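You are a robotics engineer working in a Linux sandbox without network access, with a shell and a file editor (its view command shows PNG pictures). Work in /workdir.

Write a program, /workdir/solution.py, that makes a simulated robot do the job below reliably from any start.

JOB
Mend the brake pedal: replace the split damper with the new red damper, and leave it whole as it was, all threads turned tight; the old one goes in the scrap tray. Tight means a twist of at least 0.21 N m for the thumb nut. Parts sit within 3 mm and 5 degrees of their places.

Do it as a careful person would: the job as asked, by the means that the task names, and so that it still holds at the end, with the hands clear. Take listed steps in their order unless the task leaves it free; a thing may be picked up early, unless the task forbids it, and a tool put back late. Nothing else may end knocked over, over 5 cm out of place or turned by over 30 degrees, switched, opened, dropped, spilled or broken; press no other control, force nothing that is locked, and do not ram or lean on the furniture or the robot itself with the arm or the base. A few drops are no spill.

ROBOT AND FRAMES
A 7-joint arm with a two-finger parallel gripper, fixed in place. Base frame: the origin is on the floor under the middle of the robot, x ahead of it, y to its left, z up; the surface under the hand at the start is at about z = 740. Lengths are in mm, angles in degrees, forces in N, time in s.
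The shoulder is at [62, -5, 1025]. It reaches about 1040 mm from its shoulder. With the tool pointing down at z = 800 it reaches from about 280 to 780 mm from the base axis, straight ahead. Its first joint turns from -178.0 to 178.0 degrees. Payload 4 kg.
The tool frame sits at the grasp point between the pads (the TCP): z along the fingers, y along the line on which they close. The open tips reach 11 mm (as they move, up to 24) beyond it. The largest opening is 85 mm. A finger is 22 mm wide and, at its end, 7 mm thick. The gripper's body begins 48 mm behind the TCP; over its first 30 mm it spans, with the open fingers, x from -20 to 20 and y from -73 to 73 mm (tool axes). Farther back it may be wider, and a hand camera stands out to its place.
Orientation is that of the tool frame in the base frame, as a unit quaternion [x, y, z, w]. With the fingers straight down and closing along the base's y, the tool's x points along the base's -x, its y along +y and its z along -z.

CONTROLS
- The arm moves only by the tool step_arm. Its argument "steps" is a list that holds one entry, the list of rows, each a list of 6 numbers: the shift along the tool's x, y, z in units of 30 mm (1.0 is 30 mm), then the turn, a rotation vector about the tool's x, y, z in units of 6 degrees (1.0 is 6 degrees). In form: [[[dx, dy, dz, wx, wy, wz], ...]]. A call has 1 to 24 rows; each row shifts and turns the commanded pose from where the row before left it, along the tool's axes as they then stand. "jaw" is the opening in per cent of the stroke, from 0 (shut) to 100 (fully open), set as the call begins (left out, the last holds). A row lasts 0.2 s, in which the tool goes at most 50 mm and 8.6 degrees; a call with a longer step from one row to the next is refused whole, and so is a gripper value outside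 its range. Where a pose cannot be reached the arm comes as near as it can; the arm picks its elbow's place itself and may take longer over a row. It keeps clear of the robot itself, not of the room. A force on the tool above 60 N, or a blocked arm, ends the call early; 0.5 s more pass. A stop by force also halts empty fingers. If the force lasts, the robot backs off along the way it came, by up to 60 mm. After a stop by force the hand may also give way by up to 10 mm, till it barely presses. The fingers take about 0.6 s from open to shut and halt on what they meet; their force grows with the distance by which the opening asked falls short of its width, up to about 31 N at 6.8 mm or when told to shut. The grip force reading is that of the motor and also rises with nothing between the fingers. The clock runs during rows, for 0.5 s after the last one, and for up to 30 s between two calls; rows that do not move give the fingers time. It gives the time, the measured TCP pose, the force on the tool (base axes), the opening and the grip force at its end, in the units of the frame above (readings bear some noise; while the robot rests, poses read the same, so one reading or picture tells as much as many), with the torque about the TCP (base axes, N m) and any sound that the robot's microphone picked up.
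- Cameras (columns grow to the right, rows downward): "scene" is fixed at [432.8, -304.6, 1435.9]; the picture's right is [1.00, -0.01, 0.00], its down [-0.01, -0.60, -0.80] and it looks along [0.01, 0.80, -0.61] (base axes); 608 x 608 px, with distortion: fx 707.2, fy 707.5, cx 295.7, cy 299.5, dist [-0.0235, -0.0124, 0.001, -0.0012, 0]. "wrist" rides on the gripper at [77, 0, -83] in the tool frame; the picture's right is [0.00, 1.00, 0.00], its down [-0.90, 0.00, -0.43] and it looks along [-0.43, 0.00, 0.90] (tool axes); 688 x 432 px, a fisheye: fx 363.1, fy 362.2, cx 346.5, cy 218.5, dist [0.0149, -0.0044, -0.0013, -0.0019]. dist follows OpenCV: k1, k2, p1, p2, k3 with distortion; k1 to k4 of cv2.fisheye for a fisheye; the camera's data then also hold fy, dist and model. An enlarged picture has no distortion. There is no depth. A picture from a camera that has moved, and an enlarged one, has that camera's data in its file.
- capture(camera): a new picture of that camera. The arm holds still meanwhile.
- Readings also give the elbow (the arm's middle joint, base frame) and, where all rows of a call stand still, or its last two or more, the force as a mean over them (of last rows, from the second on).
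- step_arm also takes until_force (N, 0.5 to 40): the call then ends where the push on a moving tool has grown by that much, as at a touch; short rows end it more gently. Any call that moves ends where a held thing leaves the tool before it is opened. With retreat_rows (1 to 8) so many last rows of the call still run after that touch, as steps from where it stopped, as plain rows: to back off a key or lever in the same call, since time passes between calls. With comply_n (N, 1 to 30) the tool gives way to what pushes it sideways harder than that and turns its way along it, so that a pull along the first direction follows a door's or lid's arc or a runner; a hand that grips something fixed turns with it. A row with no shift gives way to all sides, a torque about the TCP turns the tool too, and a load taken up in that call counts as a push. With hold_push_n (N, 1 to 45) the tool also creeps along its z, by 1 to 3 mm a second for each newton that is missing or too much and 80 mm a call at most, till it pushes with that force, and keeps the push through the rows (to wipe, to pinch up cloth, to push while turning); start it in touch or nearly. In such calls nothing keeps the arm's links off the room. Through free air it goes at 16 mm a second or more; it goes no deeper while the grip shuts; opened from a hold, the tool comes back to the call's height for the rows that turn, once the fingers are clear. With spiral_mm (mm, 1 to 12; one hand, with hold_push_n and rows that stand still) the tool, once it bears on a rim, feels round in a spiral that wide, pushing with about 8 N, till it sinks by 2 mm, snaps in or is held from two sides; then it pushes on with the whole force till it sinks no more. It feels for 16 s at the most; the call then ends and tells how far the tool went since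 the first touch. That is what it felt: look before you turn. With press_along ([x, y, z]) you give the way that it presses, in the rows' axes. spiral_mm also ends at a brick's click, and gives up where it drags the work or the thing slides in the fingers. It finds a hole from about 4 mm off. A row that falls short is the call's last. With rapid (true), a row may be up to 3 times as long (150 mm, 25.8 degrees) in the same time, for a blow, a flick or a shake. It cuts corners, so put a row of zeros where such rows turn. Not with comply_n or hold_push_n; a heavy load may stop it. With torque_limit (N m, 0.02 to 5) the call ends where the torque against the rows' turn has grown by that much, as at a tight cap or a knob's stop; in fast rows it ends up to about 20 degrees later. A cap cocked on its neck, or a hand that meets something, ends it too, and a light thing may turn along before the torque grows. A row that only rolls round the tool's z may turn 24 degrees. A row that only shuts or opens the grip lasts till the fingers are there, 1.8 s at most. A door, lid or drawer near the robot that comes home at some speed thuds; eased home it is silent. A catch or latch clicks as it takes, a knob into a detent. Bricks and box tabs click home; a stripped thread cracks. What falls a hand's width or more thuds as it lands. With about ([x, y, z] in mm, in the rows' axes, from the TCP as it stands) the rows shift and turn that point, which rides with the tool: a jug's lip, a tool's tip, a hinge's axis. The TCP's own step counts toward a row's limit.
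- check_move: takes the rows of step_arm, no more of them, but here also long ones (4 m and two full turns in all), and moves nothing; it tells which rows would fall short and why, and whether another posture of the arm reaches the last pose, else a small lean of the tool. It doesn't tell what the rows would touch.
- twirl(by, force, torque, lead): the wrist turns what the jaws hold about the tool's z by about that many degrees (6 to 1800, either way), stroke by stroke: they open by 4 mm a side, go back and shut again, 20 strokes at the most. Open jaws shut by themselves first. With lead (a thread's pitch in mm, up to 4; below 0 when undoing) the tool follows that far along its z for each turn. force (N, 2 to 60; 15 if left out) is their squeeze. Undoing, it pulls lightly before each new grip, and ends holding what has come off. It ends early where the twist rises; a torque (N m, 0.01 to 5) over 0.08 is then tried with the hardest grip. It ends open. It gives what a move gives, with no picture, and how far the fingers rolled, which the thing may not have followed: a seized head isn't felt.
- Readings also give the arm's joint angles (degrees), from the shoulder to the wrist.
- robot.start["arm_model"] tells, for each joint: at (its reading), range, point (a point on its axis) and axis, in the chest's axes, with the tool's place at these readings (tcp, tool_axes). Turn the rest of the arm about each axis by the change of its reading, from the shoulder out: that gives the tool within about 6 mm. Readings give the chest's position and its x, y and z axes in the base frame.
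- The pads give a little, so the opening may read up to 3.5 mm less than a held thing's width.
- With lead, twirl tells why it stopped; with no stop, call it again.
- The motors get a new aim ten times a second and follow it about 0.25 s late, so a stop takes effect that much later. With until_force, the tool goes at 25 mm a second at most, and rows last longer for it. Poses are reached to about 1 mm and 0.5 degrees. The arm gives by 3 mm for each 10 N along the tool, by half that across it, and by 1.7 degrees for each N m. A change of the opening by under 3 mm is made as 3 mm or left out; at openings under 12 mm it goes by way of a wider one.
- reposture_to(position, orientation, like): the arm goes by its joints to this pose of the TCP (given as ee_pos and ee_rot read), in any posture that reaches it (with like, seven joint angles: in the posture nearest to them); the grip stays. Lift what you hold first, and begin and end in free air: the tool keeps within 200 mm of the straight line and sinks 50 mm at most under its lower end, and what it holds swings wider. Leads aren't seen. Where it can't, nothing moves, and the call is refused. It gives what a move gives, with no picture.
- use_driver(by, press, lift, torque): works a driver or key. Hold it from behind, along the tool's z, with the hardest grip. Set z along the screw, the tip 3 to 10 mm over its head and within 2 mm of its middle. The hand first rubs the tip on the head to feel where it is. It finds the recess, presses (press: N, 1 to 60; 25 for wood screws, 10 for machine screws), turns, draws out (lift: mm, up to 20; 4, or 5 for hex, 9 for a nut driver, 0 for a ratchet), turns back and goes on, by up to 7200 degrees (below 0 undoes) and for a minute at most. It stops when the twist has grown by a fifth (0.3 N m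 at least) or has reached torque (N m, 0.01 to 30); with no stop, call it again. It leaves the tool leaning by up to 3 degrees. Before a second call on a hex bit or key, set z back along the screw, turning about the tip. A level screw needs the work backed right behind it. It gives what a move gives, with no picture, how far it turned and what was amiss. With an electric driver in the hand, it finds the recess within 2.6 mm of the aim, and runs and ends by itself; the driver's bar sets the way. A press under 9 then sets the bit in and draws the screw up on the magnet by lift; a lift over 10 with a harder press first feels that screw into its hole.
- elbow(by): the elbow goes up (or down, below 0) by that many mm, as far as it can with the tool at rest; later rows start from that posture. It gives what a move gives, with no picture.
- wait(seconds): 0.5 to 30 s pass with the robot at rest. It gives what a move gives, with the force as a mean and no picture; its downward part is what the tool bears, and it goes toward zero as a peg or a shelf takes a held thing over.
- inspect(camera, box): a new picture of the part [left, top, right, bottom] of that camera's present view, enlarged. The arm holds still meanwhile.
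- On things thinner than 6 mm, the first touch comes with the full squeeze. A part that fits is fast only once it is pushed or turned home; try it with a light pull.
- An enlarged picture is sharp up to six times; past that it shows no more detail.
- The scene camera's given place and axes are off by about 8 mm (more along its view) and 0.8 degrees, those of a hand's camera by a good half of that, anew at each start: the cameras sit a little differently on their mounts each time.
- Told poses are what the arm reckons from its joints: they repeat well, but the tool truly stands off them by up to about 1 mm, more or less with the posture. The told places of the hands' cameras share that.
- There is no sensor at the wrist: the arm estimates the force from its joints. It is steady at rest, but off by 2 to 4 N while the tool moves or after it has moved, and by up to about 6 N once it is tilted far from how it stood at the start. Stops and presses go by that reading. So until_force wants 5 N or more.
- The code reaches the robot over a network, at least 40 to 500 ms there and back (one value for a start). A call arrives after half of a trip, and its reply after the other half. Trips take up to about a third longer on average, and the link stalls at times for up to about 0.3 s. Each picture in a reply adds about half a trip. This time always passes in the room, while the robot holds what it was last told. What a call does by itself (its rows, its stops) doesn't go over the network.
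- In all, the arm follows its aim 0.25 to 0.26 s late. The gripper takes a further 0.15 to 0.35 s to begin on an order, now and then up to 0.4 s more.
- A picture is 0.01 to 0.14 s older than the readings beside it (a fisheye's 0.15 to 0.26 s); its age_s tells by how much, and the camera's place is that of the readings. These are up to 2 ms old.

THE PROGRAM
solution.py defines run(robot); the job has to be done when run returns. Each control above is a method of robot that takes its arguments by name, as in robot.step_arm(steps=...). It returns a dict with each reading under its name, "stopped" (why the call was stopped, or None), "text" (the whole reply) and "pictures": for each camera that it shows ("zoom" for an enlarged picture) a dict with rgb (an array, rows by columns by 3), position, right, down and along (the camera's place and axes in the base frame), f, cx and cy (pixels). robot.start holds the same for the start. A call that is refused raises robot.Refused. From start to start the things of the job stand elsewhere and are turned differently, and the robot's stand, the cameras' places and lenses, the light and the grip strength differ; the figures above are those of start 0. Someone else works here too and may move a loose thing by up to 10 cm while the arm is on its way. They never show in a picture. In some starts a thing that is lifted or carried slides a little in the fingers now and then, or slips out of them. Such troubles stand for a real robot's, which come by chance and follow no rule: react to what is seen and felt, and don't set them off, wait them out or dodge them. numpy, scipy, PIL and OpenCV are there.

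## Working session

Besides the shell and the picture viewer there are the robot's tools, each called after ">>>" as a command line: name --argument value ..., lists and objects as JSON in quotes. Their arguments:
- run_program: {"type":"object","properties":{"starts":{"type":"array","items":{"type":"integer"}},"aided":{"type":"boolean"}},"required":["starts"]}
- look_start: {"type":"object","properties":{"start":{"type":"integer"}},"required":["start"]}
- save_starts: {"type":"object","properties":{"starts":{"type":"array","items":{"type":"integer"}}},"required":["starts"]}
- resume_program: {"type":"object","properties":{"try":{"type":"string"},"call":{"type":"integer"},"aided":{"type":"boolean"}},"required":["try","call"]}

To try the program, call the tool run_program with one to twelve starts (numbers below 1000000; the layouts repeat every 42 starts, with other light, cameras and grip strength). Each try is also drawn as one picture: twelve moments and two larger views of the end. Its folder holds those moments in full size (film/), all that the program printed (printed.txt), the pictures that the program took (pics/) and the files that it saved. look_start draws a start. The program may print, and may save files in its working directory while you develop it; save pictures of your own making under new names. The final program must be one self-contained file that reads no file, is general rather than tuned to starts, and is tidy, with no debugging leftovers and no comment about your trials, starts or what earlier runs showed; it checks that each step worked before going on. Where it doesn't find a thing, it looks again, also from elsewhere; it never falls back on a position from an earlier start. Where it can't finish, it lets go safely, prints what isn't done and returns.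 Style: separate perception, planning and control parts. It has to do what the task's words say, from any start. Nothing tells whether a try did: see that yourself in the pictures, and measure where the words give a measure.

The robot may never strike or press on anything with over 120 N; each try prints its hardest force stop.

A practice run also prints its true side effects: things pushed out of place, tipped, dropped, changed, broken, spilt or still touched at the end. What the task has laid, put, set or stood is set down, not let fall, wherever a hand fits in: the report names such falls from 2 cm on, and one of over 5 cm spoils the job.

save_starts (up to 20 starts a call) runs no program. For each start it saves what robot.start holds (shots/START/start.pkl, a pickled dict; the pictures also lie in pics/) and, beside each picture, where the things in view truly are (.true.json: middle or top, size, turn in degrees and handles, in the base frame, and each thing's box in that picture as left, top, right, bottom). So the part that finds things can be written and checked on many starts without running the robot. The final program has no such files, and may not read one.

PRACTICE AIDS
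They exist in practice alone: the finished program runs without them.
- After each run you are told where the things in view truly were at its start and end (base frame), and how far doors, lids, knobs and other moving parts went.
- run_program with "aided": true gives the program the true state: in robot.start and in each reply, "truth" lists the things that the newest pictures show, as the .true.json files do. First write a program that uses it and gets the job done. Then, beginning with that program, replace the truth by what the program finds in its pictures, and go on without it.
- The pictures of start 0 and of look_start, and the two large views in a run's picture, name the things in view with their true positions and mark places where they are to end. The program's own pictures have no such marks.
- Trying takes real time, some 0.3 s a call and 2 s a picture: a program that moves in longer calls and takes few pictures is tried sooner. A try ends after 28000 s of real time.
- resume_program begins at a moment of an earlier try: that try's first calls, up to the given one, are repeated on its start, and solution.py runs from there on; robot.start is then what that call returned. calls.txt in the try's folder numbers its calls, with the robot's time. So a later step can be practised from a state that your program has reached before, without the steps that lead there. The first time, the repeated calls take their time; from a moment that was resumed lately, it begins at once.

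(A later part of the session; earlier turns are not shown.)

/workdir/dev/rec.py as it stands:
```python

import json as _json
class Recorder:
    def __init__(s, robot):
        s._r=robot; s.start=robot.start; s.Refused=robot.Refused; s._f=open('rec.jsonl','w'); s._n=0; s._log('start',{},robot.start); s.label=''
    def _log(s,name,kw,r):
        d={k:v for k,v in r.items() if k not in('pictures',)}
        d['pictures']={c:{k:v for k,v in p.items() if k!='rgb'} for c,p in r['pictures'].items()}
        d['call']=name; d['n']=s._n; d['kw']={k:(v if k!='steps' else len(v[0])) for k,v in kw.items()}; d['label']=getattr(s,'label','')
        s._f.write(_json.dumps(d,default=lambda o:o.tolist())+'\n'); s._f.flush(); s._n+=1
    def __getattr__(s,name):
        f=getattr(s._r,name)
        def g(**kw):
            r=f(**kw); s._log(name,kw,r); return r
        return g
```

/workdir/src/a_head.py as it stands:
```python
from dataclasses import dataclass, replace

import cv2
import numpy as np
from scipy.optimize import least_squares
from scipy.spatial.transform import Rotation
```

>>> run_program --starts '[0,3,5,9,10,13,15,20,25,30,37,38]' --aided true

```text
start 0: the program crashed; ended at 0 s after 0 calls; force stops 0; side effects: none; picture: runs/013_start0/film.png
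truly, at the start (base frame, mm): brake pedal middle [370.0, 596.0, 820.0], turned -48.0 degrees; red damper middle [532.0, 275.0, 750.0], turned -37.0 degrees; spacer middle [442.0, 515.0, 810.0], turned -48.0 degrees; yellow damper middle [442.0, 515.0, 825.0], turned -48.0 degrees; spacer middle [442.0, 515.0, 839.0], turned -48.0 degrees; coil spring middle [442.0, 515.0, 860.0], turned -48.0 degrees; brass collar middle [442.0, 515.0, 882.0], turned -48.0 degrees; thumb nut middle [442.0, 515.0, 895.0], turned -48.0 degrees; split damper middle [442.0, 515.0, 796.0], turned -48.0 degrees; scrap tray top [601.0, 213.0, 744.0], turned 107.0 degrees; scrap tray middle [601.0, 213.0, 752.0], turned 107.0 degrees
truly, at the end (base frame, mm): brake pedal middle [370.0, 596.0, 820.0], turned -48.0 degrees; red damper middle [532.0, 275.0, 750.0], turned -37.0 degrees; spacer middle [442.0, 515.0, 810.0], turned -48.0 degrees; yellow damper middle [442.0, 515.0, 825.0], turned -48.0 degrees; spacer middle [442.0, 515.0, 839.0], turned -48.0 degrees; coil spring middle [442.0, 515.0, 860.0], turned -48.0 degrees; brass collar middle [442.0, 515.0, 882.0], turned -48.0 degrees; thumb nut middle [442.0, 515.0, 895.0], turned -48.0 degrees; split damper middle [442.0, 515.0, 796.0], turned -48.0 degrees; scrap tray top [601.0, 213.0, 744.0], turned 107.0 degrees; scrap tray middle [601.0, 213.0, 752.0], turned 107.0 degrees
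Traceback (most recent call last):
  File "solution.py", line 123, in run
    robot=Recorder(robot); m=Mover(robot)
  File "solution.py", line 90, in __init__
    s._r=robot; s.start=robot.start; s.Refused=robot.Refused; s._f=open('rec.jsonl','w'); s._n=0; s._log('start',{},robot.start); s.label=''
                                                                                                  ~~~~~~^^^^^^^^^^^^^^^^^^^^^^^^
  File "solution.py", line 95, in _log
    s._f.write(_json.dumps(d,default=lambda o:o.tolist())+'\n'); s._f.flush(); s._n+=1
               ~~~~~~~~~~~^^^^^^^^^^^^^^^^^^^^^^^^^^^^^^^
  File "solution.py", line 95, in <lambda>
    s._f.write(_json.dumps(d,default=lambda o:o.tolist())+'\n'); s._f.flush(); s._n+=1
                                              ^^^^^^^^
AttributeError: 'function' object has no attribute 'tolist'

start 3: the program crashed; ended at 0 s after 0 calls; force stops 0; side effects: none; picture: runs/013_start3/film.png
truly, at the start (base frame, mm): brake pedal middle [114.0, 702.0, 820.0], turned -16.0 degrees; red damper middle [337.0, 365.0, 750.0], turned -32.0 degrees; spacer middle [218.0, 672.0, 810.0], turned -16.0 degrees; yellow damper middle [218.0, 672.0, 825.0], turned -16.0 degrees; spacer middle [218.0, 672.0, 839.0], turned -16.0 degrees; coil spring middle [218.0, 672.0, 860.0], turned -16.0 degrees; brass collar middle [218.0, 672.0, 882.0], turned -16.0 degrees; thumb nut middle [218.0, 672.0, 895.0], turned -16.0 degrees; split damper middle [218.0, 672.0, 796.0], turned -16.0 degrees; scrap tray top [402.0, 305.0, 744.0], turned -115.0 degrees
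truly, at the end (base frame, mm): brake pedal middle [114.0, 702.0, 820.0], turned -16.0 degrees; red damper middle [337.0, 365.0, 750.0], turned -32.0 degrees; spacer middle [218.0, 672.0, 810.0], turned -16.0 degrees; yellow damper middle [218.0, 672.0, 825.0], turned -16.0 degrees; spacer middle [218.0, 672.0, 839.0], turned -16.0 degrees; coil spring middle [218.0, 672.0, 860.0], turned -16.0 degrees; brass collar middle [218.0, 672.0, 882.0], turned -16.0 degrees; thumb nut middle [218.0, 672.0, 895.0], turned -16.0 degrees; split damper middle [218.0, 672.0, 796.0], turned -16.0 degrees; scrap tray top [402.0, 305.0, 744.0], turned -115.0 degrees
Traceback (most recent call last):
  File "solution.py", line 123, in run
    robot=Recorder(robot); m=Mover(robot)
  File "solution.py", line 90, in __init__
    s._r=robot; s.start=robot.start; s.Refused=robot.Refused; s._f=open('rec.jsonl','w'); s._n=0; s._log('start',{},robot.start); s.label=''
                                                                                                  ~~~~~~^^^^^^^^^^^^^^^^^^^^^^^^
  File "solution.py", line 95, in _log
    s._f.write(_json.dumps(d,default=lambda o:o.tolist())+'\n'); s._f.flush(); s._n+=1
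               ~~~~~~~~~~~^^^^^^^^^^^^^^^^^^^^^^^^^^^^^^^
  File "solution.py", line 95, in <lambda>
    s._f.write(_json.dumps(d,default=lambda o:o.tolist())+'\n'); s._f.flush(); s._n+=1
                                              ^^^^^^^^
AttributeError: 'function' object has no attribute 'tolist'

start 5: the program crashed; ended at 0 s after 0 calls; force stops 0; side effects: none; picture: runs/013_start5/film.png
truly, at the start (base frame, mm): brake pedal middle [155.0, 489.0, 820.0], turned -60.0 degrees; red damper middle [205.0, 350.0, 760.0], turned -61.0 degrees; spacer middle [209.0, 396.0, 810.0], turned -60.0 degrees; yellow damper middle [209.0, 396.0, 825.0], turned -60.0 degrees; spacer middle [209.0, 396.0, 839.0], turned -60.0 degrees; coil spring middle [209.0, 396.0, 860.0], turned -60.0 degrees; brass collar middle [209.0, 396.0, 882.0], turned -60.0 degrees; thumb nut middle [209.0, 396.0, 895.0], turned -60.0 degrees; split damper middle [209.0, 396.0, 796.0], turned -60.0 degrees; scrap tray top [460.0, 332.0, 744.0], turned -45.0 degrees
truly, at the end (base frame, mm): brake pedal middle [155.0, 489.0, 820.0], turned -60.0 degrees; red damper middle [205.0, 350.0, 760.0], turned -61.0 degrees; spacer middle [209.0, 396.0, 810.0], turned -60.0 degrees; yellow damper middle [209.0, 396.0, 825.0], turned -60.0 degrees; spacer middle [209.0, 396.0, 839.0], turned -60.0 degrees; coil spring middle [209.0, 396.0, 860.0], turned -60.0 degrees; brass collar middle [209.0, 396.0, 882.0], turned -60.0 degrees; thumb nut middle [209.0, 396.0, 895.0], turned -60.0 degrees; split damper middle [209.0, 396.0, 796.0], turned -60.0 degrees; scrap tray top [460.0, 332.0, 744.0], turned -45.0 degrees
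Traceback (most recent call last):
  File "solution.py", line 123, in run
    robot=Recorder(robot); m=Mover(robot)
  File "solution.py", line 90, in __init__
    s._r=robot; s.start=robot.start; s.Refused=robot.Refused; s._f=open('rec.jsonl','w'); s._n=0; s._log('start',{},robot.start); s.label=''
                                                                                                  ~~~~~~^^^^^^^^^^^^^^^^^^^^^^^^
  File "solution.py", line 95, in _log
    s._f.write(_json.dumps(d,default=lambda o:o.tolist())+'\n'); s._f.flush(); s._n+=1
               ~~~~~~~~~~~^^^^^^^^^^^^^^^^^^^^^^^^^^^^^^^
  File "solution.py", line 95, in <lambda>
    s._f.write(_json.dumps(d,default=lambda o:o.tolist())+'\n'); s._f.flush(); s._n+=1
                                              ^^^^^^^^
AttributeError: 'function' object has no attribute 'tolist'

start 9: the program crashed; ended at 0 s after 0 calls; force stops 0; side effects: none; picture: runs/013_start9/film.png
truly, at the start (base frame, mm): brake pedal middle [313.0, 565.0, 820.0], turned -43.0 degrees; red damper middle [428.0, 228.0, 750.0], turned -31.0 degrees; spacer middle [392.0, 491.0, 810.0], turned -43.0 degrees; yellow damper middle [392.0, 491.0, 825.0], turned -43.0 degrees; spacer middle [392.0, 491.0, 839.0], turned -43.0 degrees; coil spring middle [392.0, 491.0, 860.0], turned -43.0 degrees; brass collar middle [392.0, 491.0, 882.0], turned -43.0 degrees; thumb nut middle [392.0, 491.0, 895.0], turned -43.0 degrees; split damper middle [392.0, 491.0, 796.0], turned -43.0 degrees; scrap tray top [279.0, 362.0, 744.0], turned -120.0 degrees; scrap tray middle [279.0, 362.0, 752.0], turned -120.0 degrees; leaflet middle [530.0, 615.0, 873.0], turned -38.0 degrees
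truly, at the end (base frame, mm): brake pedal middle [313.0, 565.0, 820.0], turned -43.0 degrees; red damper middle [428.0, 228.0, 750.0], turned -31.0 degrees; spacer middle [392.0, 491.0, 810.0], turned -43.0 degrees; yellow damper middle [392.0, 491.0, 825.0], turned -43.0 degrees; spacer middle [392.0, 491.0, 839.0], turned -43.0 degrees; coil spring middle [392.0, 491.0, 860.0], turned -43.0 degrees; brass collar middle [392.0, 491.0, 882.0], turned -43.0 degrees; thumb nut middle [392.0, 491.0, 895.0], turned -43.0 degrees; split damper middle [392.0, 491.0, 796.0], turned -43.0 degrees; scrap tray top [279.0, 362.0, 744.0], turned -120.0 degrees; scrap tray middle [279.0, 362.0, 752.0], turned -120.0 degrees; leaflet middle [530.0, 615.0, 873.0], turned -38.0 degrees
Traceback (most recent call last):
  File "solution.py", line 123, in run
    robot=Recorder(robot); m=Mover(robot)
  File "solution.py", line 90, in __init__
    s._r=robot; s.start=robot.start; s.Refused=robot.Refused; s._f=open('rec.jsonl','w'); s._n=0; s._log('start',{},robot.start); s.label=''
                                                                                                  ~~~~~~^^^^^^^^^^^^^^^^^^^^^^^^
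  File "solution.py", line 95, in _log
    s._f.write(_json.dumps(d,default=lambda o:o.tolist())+'\n'); s._f.flush(); s._n+=1
               ~~~~~~~~~~~^^^^^^^^^^^^^^^^^^^^^^^^^^^^^^^
  File "solution.py", line 95, in <lambda>
    s._f.write(_json.dumps(d,default=lambda o:o.tolist())+'\n'); s._f.flush(); s._n+=1
                                              ^^^^^^^^
AttributeError: 'function' object has no attribute 'tolist'

start 10: the program crashed; ended at 0 s after 0 calls; force stops 0; side effects: none; picture: runs/013_start10/film.png
truly, at the start (base frame, mm): brake pedal middle [379.0, 579.0, 820.0], turned -26.0 degrees; red damper middle [442.0, 230.0, 750.0], turned -46.0 degrees; spacer middle [476.0, 532.0, 810.0], turned -26.0 degrees; yellow damper middle [476.0, 532.0, 825.0], turned -26.0 degrees; spacer middle [476.0, 532.0, 839.0], turned -26.0 degrees; coil spring middle [476.0, 532.0, 860.0], turned -26.0 degrees; brass collar middle [476.0, 532.0, 882.0], turned -26.0 degrees; thumb nut middle [476.0, 532.0, 895.0], turned -26.0 degrees; split damper middle [476.0, 532.0, 796.0], turned -26.0 degrees; scrap tray top [321.0, 281.0, 744.0], turned 12.0 degrees; scrap tray middle [321.0, 281.0, 752.0], turned 12.0 degrees
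truly, at the end (base frame, mm): brake pedal middle [379.0, 579.0, 820.0], turned -26.0 degrees; red damper middle [442.0, 230.0, 750.0], turned -46.0 degrees; spacer middle [476.0, 532.0, 810.0], turned -26.0 degrees; yellow damper middle [476.0, 532.0, 825.0], turned -26.0 degrees; spacer middle [476.0, 532.0, 839.0], turned -26.0 degrees; coil spring middle [476.0, 532.0, 860.0], turned -26.0 degrees; brass collar middle [476.0, 532.0, 882.0], turned -26.0 degrees; thumb nut middle [476.0, 532.0, 895.0], turned -26.0 degrees; split damper middle [476.0, 532.0, 796.0], turned -26.0 degrees; scrap tray top [321.0, 281.0, 744.0], turned 12.0 degrees; scrap tray middle [321.0, 281.0, 752.0], turned 12.0 degrees
Traceback (most recent call last):
  File "solution.py", line 123, in run
    robot=Recorder(robot); m=Mover(robot)
  File "solution.py", line 90, in __init__
    s._r=robot; s.start=robot.start; s.Refused=robot.Refused; s._f=open('rec.jsonl','w'); s._n=0; s._log('start',{},robot.start); s.label=''
                                                                                                  ~~~~~~^^^^^^^^^^^^^^^^^^^^^^^^
  File "solution.py", line 95, in _log
    s._f.write(_json.dumps(d,default=lambda o:o.tolist())+'\n'); s._f.flush(); s._n+=1
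               ~~~~~~~~~~~^^^^^^^^^^^^^^^^^^^^^^^^^^^^^^^
  File "solution.py", line 95, in <lambda>
    s._f.write(_json.dumps(d,default=lambda o:o.tolist())+'\n'); s._f.flush(); s._n+=1
                                              ^^^^^^^^
AttributeError: 'function' object has no attribute 'tolist'

start 13: the program crashed; ended at 0 s after 0 calls; force stops 0; side effects: none; picture: runs/013_start13/film.png
truly, at the start (base frame, mm): brake pedal middle [302.0, 638.0, 820.0], turned -23.0 degrees; red damper middle [410.0, 275.0, 750.0], turned -47.0 degrees; spacer middle [401.0, 595.0, 810.0], turned -23.0 degrees; yellow damper middle [401.0, 595.0, 825.0], turned -23.0 degrees; spacer middle [401.0, 595.0, 839.0], turned -23.0 degrees; coil spring middle [401.0, 595.0, 860.0], turned -23.0 degrees; brass collar middle [401.0, 595.0, 882.0], turned -23.0 degrees; thumb nut middle [401.0, 595.0, 895.0], turned -23.0 degrees; split damper middle [401.0, 595.0, 796.0], turned -23.0 degrees; scrap tray top [310.0, 330.0, 744.0], turned 156.0 degrees
truly, at the end (base frame, mm): brake pedal middle [302.0, 638.0, 820.0], turned -23.0 degrees; red damper middle [410.0, 275.0, 750.0], turned -47.0 degrees; spacer middle [401.0, 595.0, 810.0], turned -23.0 degrees; yellow damper middle [401.0, 595.0, 825.0], turned -23.0 degrees; spacer middle [401.0, 595.0, 839.0], turned -23.0 degrees; coil spring middle [401.0, 595.0, 860.0], turned -23.0 degrees; brass collar middle [401.0, 595.0, 882.0], turned -23.0 degrees; thumb nut middle [401.0, 595.0, 895.0], turned -23.0 degrees; split damper middle [401.0, 595.0, 796.0], turned -23.0 degrees; scrap tray top [310.0, 330.0, 744.0], turned 156.0 degrees
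Traceback (most recent call last):
  File "solution.py", line 123, in run
    robot=Recorder(robot); m=Mover(robot)
  File "solution.py", line 90, in __init__
    s._r=robot; s.start=robot.start; s.Refused=robot.Refused; s._f=open('rec.jsonl','w'); s._n=0; s._log('start',{},robot.start); s.label=''
                                                                                                  ~~~~~~^^^^^^^^^^^^^^^^^^^^^^^^
  File "solution.py", line 95, in _log
    s._f.write(_json.dumps(d,default=lambda o:o.tolist())+'\n'); s._f.flush(); s._n+=1
               ~~~~~~~~~~~^^^^^^^^^^^^^^^^^^^^^^^^^^^^^^^
  File "solution.py", line 95, in <lambda>
    s._f.write(_json.dumps(d,default=lambda o:o.tolist())+'\n'); s._f.flush(); s._n+=1
                                              ^^^^^^^^
AttributeError: 'function' object has no attribute 'tolist'

start 15: the program crashed; ended at 0 s after 0 calls; force stops 0; side effects: none; picture: runs/013_start15/film.png
truly, at the start (base frame, mm): brake pedal middle [365.0, 115.0, 820.0], turned -88.0 degrees; red damper middle [387.0, -92.0, 750.0], turned -93.0 degrees; spacer middle [368.0, 7.0, 810.0], turned -88.0 degrees; yellow damper middle [368.0, 7.0, 825.0], turned -88.0 degrees; spacer middle [368.0, 7.0, 839.0], turned -88.0 degrees; coil spring middle [368.0, 7.0, 860.0], turned -88.0 degrees; brass collar middle [368.0, 7.0, 882.0], turned -88.0 degrees; thumb nut middle [368.0, 7.0, 895.0], turned -88.0 degrees; split damper middle [368.0, 7.0, 796.0], turned -88.0 degrees; scrap tray top [520.0, 88.0, 744.0], turned 92.0 degrees; scrap tray middle [520.0, 88.0, 752.0], turned 92.0 degrees; leaflet middle [766.0, 122.0, 873.0], turned -88.0 degrees
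truly, at the end (base frame, mm): brake pedal middle [365.0, 115.0, 820.0], turned -88.0 degrees; red damper middle [387.0, -92.0, 750.0], turned -93.0 degrees; spacer middle [368.0, 7.0, 810.0], turned -88.0 degrees; yellow damper middle [368.0, 7.0, 825.0], turned -88.0 degrees; spacer middle [368.0, 7.0, 839.0], turned -88.0 degrees; coil spring middle [368.0, 7.0, 860.0], turned -88.0 degrees; brass collar middle [368.0, 7.0, 882.0], turned -88.0 degrees; thumb nut middle [368.0, 7.0, 895.0], turned -88.0 degrees; split damper middle [368.0, 7.0, 796.0], turned -88.0 degrees; scrap tray top [520.0, 88.0, 744.0], turned 92.0 degrees; scrap tray middle [520.0, 88.0, 752.0], turned 92.0 degrees; leaflet middle [766.0, 122.0, 873.0], turned -88.0 degrees
Traceback (most recent call last):
  File "solution.py", line 123, in run
    robot=Recorder(robot); m=Mover(robot)
  File "solution.py", line 90, in __init__
    s._r=robot; s.start=robot.start; s.Refused=robot.Refused; s._f=open('rec.jsonl','w'); s._n=0; s._log('start',{},robot.start); s.label=''
                                                                                                  ~~~~~~^^^^^^^^^^^^^^^^^^^^^^^^
  File "solution.py", line 95, in _log
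    s._f.write(_json.dumps(d,default=lambda o:o.tolist())+'\n'); s._f.flush(); s._n+=1
               ~~~~~~~~~~~^^^^^^^^^^^^^^^^^^^^^^^^^^^^^^^
  File "solution.py", line 95, in <lambda>
    s._f.write(_json.dumps(d,default=lambda o:o.tolist())+'\n'); s._f.flush(); s._n+=1
                                              ^^^^^^^^
AttributeError: 'function' object has no attribute 'tolist'

start 20: the program crashed; ended at 0 s after 0 calls; force stops 0; side effects: none; picture: runs/013_start20/film.png
truly, at the start (base frame, mm): brake pedal middle [290.0, 421.0, 820.0], turned -41.0 degrees; red damper middle [325.0, 390.0, 759.0], turned -43.0 degrees; spacer middle [371.0, 349.0, 810.0], turned -41.0 degrees; yellow damper middle [371.0, 349.0, 825.0], turned -41.0 degrees; spacer middle [371.0, 349.0, 839.0], turned -41.0 degrees; coil spring middle [371.0, 349.0, 860.0], turned -41.0 degrees; brass collar middle [371.0, 349.0, 882.0], turned -41.0 degrees; thumb nut middle [371.0, 349.0, 895.0], turned -41.0 degrees; split damper middle [371.0, 349.0, 796.0], turned -41.0 degrees; scrap tray top [566.0, 368.0, 744.0], turned -45.0 degrees
truly, at the end (base frame, mm): brake pedal middle [290.0, 421.0, 820.0], turned -41.0 degrees; red damper middle [325.0, 390.0, 759.0], turned -43.0 degrees; spacer middle [371.0, 349.0, 810.0], turned -41.0 degrees; yellow damper middle [371.0, 349.0, 825.0], turned -41.0 degrees; spacer middle [371.0, 349.0, 839.0], turned -41.0 degrees; coil spring middle [371.0, 349.0, 860.0], turned -41.0 degrees; brass collar middle [371.0, 349.0, 882.0], turned -41.0 degrees; thumb nut middle [371.0, 349.0, 895.0], turned -41.0 degrees; split damper middle [371.0, 349.0, 796.0], turned -41.0 degrees; scrap tray top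 [566.0, 368.0, 744.0], turned -45.0 degrees
Traceback (most recent call last):
  File "solution.py", line 123, in run
    robot=Recorder(robot); m=Mover(robot)
  File "solution.py", line 90, in __init__
    s._r=robot; s.start=robot.start; s.Refused=robot.Refused; s._f=open('rec.jsonl','w'); s._n=0; s._log('start',{},robot.start); s.label=''
                                                                                                  ~~~~~~^^^^^^^^^^^^^^^^^^^^^^^^
  File "solution.py", line 95, in _log
    s._f.write(_json.dumps(d,default=lambda o:o.tolist())+'\n'); s._f.flush(); s._n+=1
               ~~~~~~~~~~~^^^^^^^^^^^^^^^^^^^^^^^^^^^^^^^
  File "solution.py", line 95, in <lambda>
    s._f.write(_json.dumps(d,default=lambda o:o.tolist())+'\n'); s._f.flush(); s._n+=1
                                              ^^^^^^^^
AttributeError: 'function' object has no attribute 'tolist'

start 25: the program crashed; ended at 0 s after 0 calls; force stops 0; side effects: none; picture: runs/013_start25/film.png
truly, at the start (base frame, mm): brake pedal middle [258.0, 468.0, 820.0], turned -26.0 degrees; red damper middle [350.0, 307.0, 753.0], turned 57.0 degrees; spacer middle [355.0, 421.0, 810.0], turned -26.0 degrees; yellow damper middle [355.0, 421.0, 825.0], turned -26.0 degrees; spacer middle [355.0, 421.0, 839.0], turned -26.0 degrees; coil spring middle [355.0, 421.0, 860.0], turned -26.0 degrees; brass collar middle [355.0, 421.0, 882.0], turned -26.0 degrees; thumb nut middle [355.0, 421.0, 895.0], turned -26.0 degrees; split damper middle [355.0, 421.0, 796.0], turned -26.0 degrees; scrap tray top [566.0, 368.0, 744.0], turned -45.0 degrees; scrap tray middle [566.0, 368.0, 752.0], turned -45.0 degrees
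truly, at the end (base frame, mm): brake pedal middle [258.0, 468.0, 820.0], turned -26.0 degrees; red damper middle [350.0, 307.0, 753.0], turned 57.0 degrees; spacer middle [355.0, 421.0, 810.0], turned -26.0 degrees; yellow damper middle [355.0, 421.0, 825.0], turned -26.0 degrees; spacer middle [355.0, 421.0, 839.0], turned -26.0 degrees; coil spring middle [355.0, 421.0, 860.0], turned -26.0 degrees; brass collar middle [355.0, 421.0, 882.0], turned -26.0 degrees; thumb nut middle [355.0, 421.0, 895.0], turned -26.0 degrees; split damper middle [355.0, 421.0, 796.0], turned -26.0 degrees; scrap tray top [566.0, 368.0, 744.0], turned -45.0 degrees; scrap tray middle [566.0, 368.0, 752.0], turned -45.0 degrees
Traceback (most recent call last):
  File "solution.py", line 123, in run
    robot=Recorder(robot); m=Mover(robot)
  File "solution.py", line 90, in __init__
    s._r=robot; s.start=robot.start; s.Refused=robot.Refused; s._f=open('rec.jsonl','w'); s._n=0; s._log('start',{},robot.start); s.label=''
                                                                                                  ~~~~~~^^^^^^^^^^^^^^^^^^^^^^^^
  File "solution.py", line 95, in _log
    s._f.write(_json.dumps(d,default=lambda o:o.tolist())+'\n'); s._f.flush(); s._n+=1
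               ~~~~~~~~~~~^^^^^^^^^^^^^^^^^^^^^^^^^^^^^^^
  File "solution.py", line 95, in <lambda>
    s._f.write(_json.dumps(d,default=lambda o:o.tolist())+'\n'); s._f.flush(); s._n+=1
                                              ^^^^^^^^
AttributeError: 'function' object has no attribute 'tolist'

start 30: the program crashed; ended at 0 s after 0 calls; force stops 0; side effects: none; picture: runs/013_start30/film.png
truly, at the start (base frame, mm): brake pedal middle [82.0, 697.0, 820.0], turned -38.0 degrees; red damper middle [292.0, 292.0, 750.0], turned -41.0 degrees; spacer middle [167.0, 630.0, 810.0], turned -38.0 degrees; yellow damper middle [167.0, 630.0, 825.0], turned -38.0 degrees; spacer middle [167.0, 630.0, 839.0], turned -38.0 degrees; coil spring middle [167.0, 630.0, 860.0], turned -38.0 degrees; brass collar middle [167.0, 630.0, 882.0], turned -38.0 degrees; thumb nut middle [167.0, 630.0, 895.0], turned -38.0 degrees; split damper middle [167.0, 630.0, 796.0], turned -38.0 degrees; scrap tray top [339.0, 525.0, 744.0], turned -130.0 degrees
truly, at the end (base frame, mm): brake pedal middle [82.0, 697.0, 820.0], turned -38.0 degrees; red damper middle [292.0, 292.0, 750.0], turned -41.0 degrees; spacer middle [167.0, 630.0, 810.0], turned -38.0 degrees; yellow damper middle [167.0, 630.0, 825.0], turned -38.0 degrees; spacer middle [167.0, 630.0, 839.0], turned -38.0 degrees; coil spring middle [167.0, 630.0, 860.0], turned -38.0 degrees; brass collar middle [167.0, 630.0, 882.0], turned -38.0 degrees; thumb nut middle [167.0, 630.0, 895.0], turned -38.0 degrees; split damper middle [167.0, 630.0, 796.0], turned -38.0 degrees; scrap tray top [339.0, 525.0, 744.0], turned -130.0 degrees
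Traceback (most recent call last):
  File "solution.py", line 123, in run
    robot=Recorder(robot); m=Mover(robot)
  File "solution.py", line 90, in __init__
    s._r=robot; s.start=robot.start; s.Refused=robot.Refused; s._f=open('rec.jsonl','w'); s._n=0; s._log('start',{},robot.start); s.label=''
                                                                                                  ~~~~~~^^^^^^^^^^^^^^^^^^^^^^^^
  File "solution.py", line 95, in _log
    s._f.write(_json.dumps(d,default=lambda o:o.tolist())+'\n'); s._f.flush(); s._n+=1
               ~~~~~~~~~~~^^^^^^^^^^^^^^^^^^^^^^^^^^^^^^^
  File "solution.py", line 95, in <lambda>
    s._f.write(_json.dumps(d,default=lambda o:o.tolist())+'\n'); s._f.flush(); s._n+=1
                                              ^^^^^^^^
AttributeError: 'function' object has no attribute 'tolist'

start 37: the program crashed; ended at 0 s after 0 calls; force stops 0; side effects: none; picture: runs/013_start37/film.png
truly, at the start (base frame, mm): brake pedal middle [630.0, 480.0, 820.0], turned -114.0 degrees; red damper middle [522.0, 157.0, 750.0], turned -88.0 degrees; spacer middle [587.0, 381.0, 810.0], turned -114.0 degrees; yellow damper middle [587.0, 381.0, 825.0], turned -114.0 degrees; spacer middle [587.0, 381.0, 839.0], turned -114.0 degrees; coil spring middle [587.0, 381.0, 860.0], turned -114.0 degrees; brass collar middle [587.0, 381.0, 882.0], turned -114.0 degrees; thumb nut middle [587.0, 381.0, 895.0], turned -114.0 degrees; split damper middle [587.0, 381.0, 796.0], turned -114.0 degrees; scrap tray top [666.0, 67.0, 744.0], turned -106.0 degrees; scrap tray middle [666.0, 67.0, 752.0], turned -106.0 degrees
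truly, at the end (base frame, mm): brake pedal middle [630.0, 480.0, 820.0], turned -114.0 degrees; red damper middle [522.0, 157.0, 750.0], turned -88.0 degrees; spacer middle [587.0, 381.0, 810.0], turned -114.0 degrees; yellow damper middle [587.0, 381.0, 825.0], turned -114.0 degrees; spacer middle [587.0, 381.0, 839.0], turned -114.0 degrees; coil spring middle [587.0, 381.0, 860.0], turned -114.0 degrees; brass collar middle [587.0, 381.0, 882.0], turned -114.0 degrees; thumb nut middle [587.0, 381.0, 895.0], turned -114.0 degrees; split damper middle [587.0, 381.0, 796.0], turned -114.0 degrees; scrap tray top [666.0, 67.0, 744.0], turned -106.0 degrees; scrap tray middle [666.0, 67.0, 752.0], turned -106.0 degrees
Traceback (most recent call last):
  File "solution.py", line 123, in run
    robot=Recorder(robot); m=Mover(robot)
  File "solution.py", line 90, in __init__
    s._r=robot; s.start=robot.start; s.Refused=robot.Refused; s._f=open('rec.jsonl','w'); s._n=0; s._log('start',{},robot.start); s.label=''
                                                                                                  ~~~~~~^^^^^^^^^^^^^^^^^^^^^^^^
  File "solution.py", line 95, in _log
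    s._f.write(_json.dumps(d,default=lambda o:o.tolist())+'\n'); s._f.flush(); s._n+=1
               ~~~~~~~~~~~^^^^^^^^^^^^^^^^^^^^^^^^^^^^^^^
  File "solution.py", line 95, in <lambda>
    s._f.write(_json.dumps(d,default=lambda o:o.tolist())+'\n'); s._f.flush(); s._n+=1
                                              ^^^^^^^^
AttributeError: 'function' object has no attribute 'tolist'

start 38: the program crashed; ended at 0 s after 0 calls; force stops 0; side effects: none; picture: runs/013_start38/film.png
truly, at the start (base frame, mm): brake pedal middle [470.0, 188.0, 820.0], turned -135.0 degrees; red damper middle [269.0, -101.0, 750.0], turned -97.0 degrees; spacer middle [394.0, 111.0, 810.0], turned -135.0 degrees; yellow damper middle [394.0, 111.0, 825.0], turned -135.0 degrees; spacer middle [394.0, 111.0, 839.0], turned -135.0 degrees; coil spring middle [394.0, 111.0, 860.0], turned -135.0 degrees; brass collar middle [394.0, 111.0, 882.0], turned -135.0 degrees; thumb nut middle [394.0, 111.0, 895.0], turned -135.0 degrees; split damper middle [394.0, 111.0, 796.0], turned -135.0 degrees; scrap tray top [440.0, -66.0, 744.0], turned -130.0 degrees
truly, at the end (base frame, mm): brake pedal middle [470.0, 188.0, 820.0], turned -135.0 degrees; red damper middle [269.0, -101.0, 750.0], turned -97.0 degrees; spacer middle [394.0, 111.0, 810.0], turned -135.0 degrees; yellow damper middle [394.0, 111.0, 825.0], turned -135.0 degrees; spacer middle [394.0, 111.0, 839.0], turned -135.0 degrees; coil spring middle [394.0, 111.0, 860.0], turned -135.0 degrees; brass collar middle [394.0, 111.0, 882.0], turned -135.0 degrees; thumb nut middle [394.0, 111.0, 895.0], turned -135.0 degrees; split damper middle [394.0, 111.0, 796.0], turned -135.0 degrees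; scrap tray top [440.0, -66.0, 744.0], turned -130.0 degrees
Traceback (most recent call last):
  File "solution.py", line 123, in run
    robot=Recorder(robot); m=Mover(robot)
  File "solution.py", line 90, in __init__
    s._r=robot; s.start=robot.start; s.Refused=robot.Refused; s._f=open('rec.jsonl','w'); s._n=0; s._log('start',{},robot.start); s.label=''
                                                                                                  ~~~~~~^^^^^^^^^^^^^^^^^^^^^^^^
  File "solution.py", line 95, in _log
    s._f.write(_json.dumps(d,default=lambda o:o.tolist())+'\n'); s._f.flush(); s._n+=1
               ~~~~~~~~~~~^^^^^^^^^^^^^^^^^^^^^^^^^^^^^^^
  File "solution.py", line 95, in <lambda>
    s._f.write(_json.dumps(d,default=lambda o:o.tolist())+'\n'); s._f.flush(); s._n+=1
                                              ^^^^^^^^
AttributeError: 'function' object has no attribute 'tolist'
```

```bash
cd /workdir; sed -i 's/default=lambda o:o.tolist()/default=lambda o:o.tolist() if hasattr(o,"tolist") else None/' dev/rec.py; cat >> dev/rec.py <<'E'
import builtins as _b
_logf=open('log.txt','w')
def print(*a,**k): _b.print(*a,file=_logf,flush=True)
E
cat src/a_head.py src/b_geometry.py dev/rec.py dev/collect.py > solution.py
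```

```text
(no output)
```

>>> run_program --starts '[5]' --aided true

```text
start 5: the program ran to its end; ended at 41 s after 26 calls; force stops 0; side effects: none; picture: runs/014_start5/film.png
truly, at the start (base frame, mm): brake pedal middle [155.0, 489.0, 820.0], turned -60.0 degrees; red damper middle [205.0, 350.0, 760.0], turned -61.0 degrees; spacer middle [209.0, 396.0, 810.0], turned -60.0 degrees; yellow damper middle [209.0, 396.0, 825.0], turned -60.0 degrees; spacer middle [209.0, 396.0, 839.0], turned -60.0 degrees; coil spring middle [209.0, 396.0, 860.0], turned -60.0 degrees; brass collar middle [209.0, 396.0, 882.0], turned -60.0 degrees; thumb nut middle [209.0, 396.0, 895.0], turned -60.0 degrees; split damper middle [209.0, 396.0, 796.0], turned -60.0 degrees; scrap tray top [460.0, 332.0, 744.0], turned -45.0 degrees
truly, at the end (base frame, mm): brake pedal middle [155.0, 489.0, 820.0], turned -60.0 degrees; red damper middle [205.0, 350.0, 760.0], turned -61.0 degrees; spacer middle [209.0, 396.0, 810.0], turned -60.0 degrees; yellow damper middle [209.0, 396.0, 825.0], turned -60.0 degrees; spacer middle [209.0, 396.0, 839.0], turned -60.0 degrees; coil spring middle [209.0, 396.0, 860.0], turned -60.0 degrees; brass collar middle [209.0, 396.0, 882.0], turned -60.0 degrees; thumb nut middle [209.0, 396.0, 895.0], turned -60.0 degrees; split damper middle [209.0, 396.0, 796.0], turned -60.0 degrees; scrap tray top [460.0, 332.0, 744.0], turned -45.0 degrees; scrap tray middle [460.0, 332.0, 752.0], turned -45.0 degrees; leaflet middle [444.0, 720.0, 873.0], turned -37.0 degrees
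```

```bash
cd /workdir; ls; ls runs; ls runs/014_start5 runs/014_start5/pics | head -80
```

```text
dev
lib0.py
mont.py
mp.py
ms.py
ov.py
pics
proto.py
protolib.py
runs
shots
solution.py
src
start0
tab.py
view
004_start8
005_start8
006_start8
007_start8
008_start8
009_start8
010_start8
011_start8
012_start11
012_start7
013_start0
013_start10
013_start13
013_start15
013_start20
013_start25
013_start3
013_start30
013_start37
013_start38
013_start5
013_start9
014_start5
runs/014_start5:
calls.txt
film
film.png
log.txt
pics
printed.txt
rec.jsonl
solution.py

runs/014_start5/pics:
000_scene.json
000_scene.png
000_wrist.json
000_wrist.png
002_wrist.json
002_wrist.png
005_wrist.json
005_wrist.png
008_wrist.json
008_wrist.png
010_wrist.json
010_wrist.png
013_wrist.json
013_wrist.png
015_wrist.json
015_wrist.png
018_wrist.json
018_wrist.png
020_wrist.json
020_wrist.png
023_wrist.json
023_wrist.png
028_wrist.json
028_wrist.png
033_wrist.json
033_wrist.png
```

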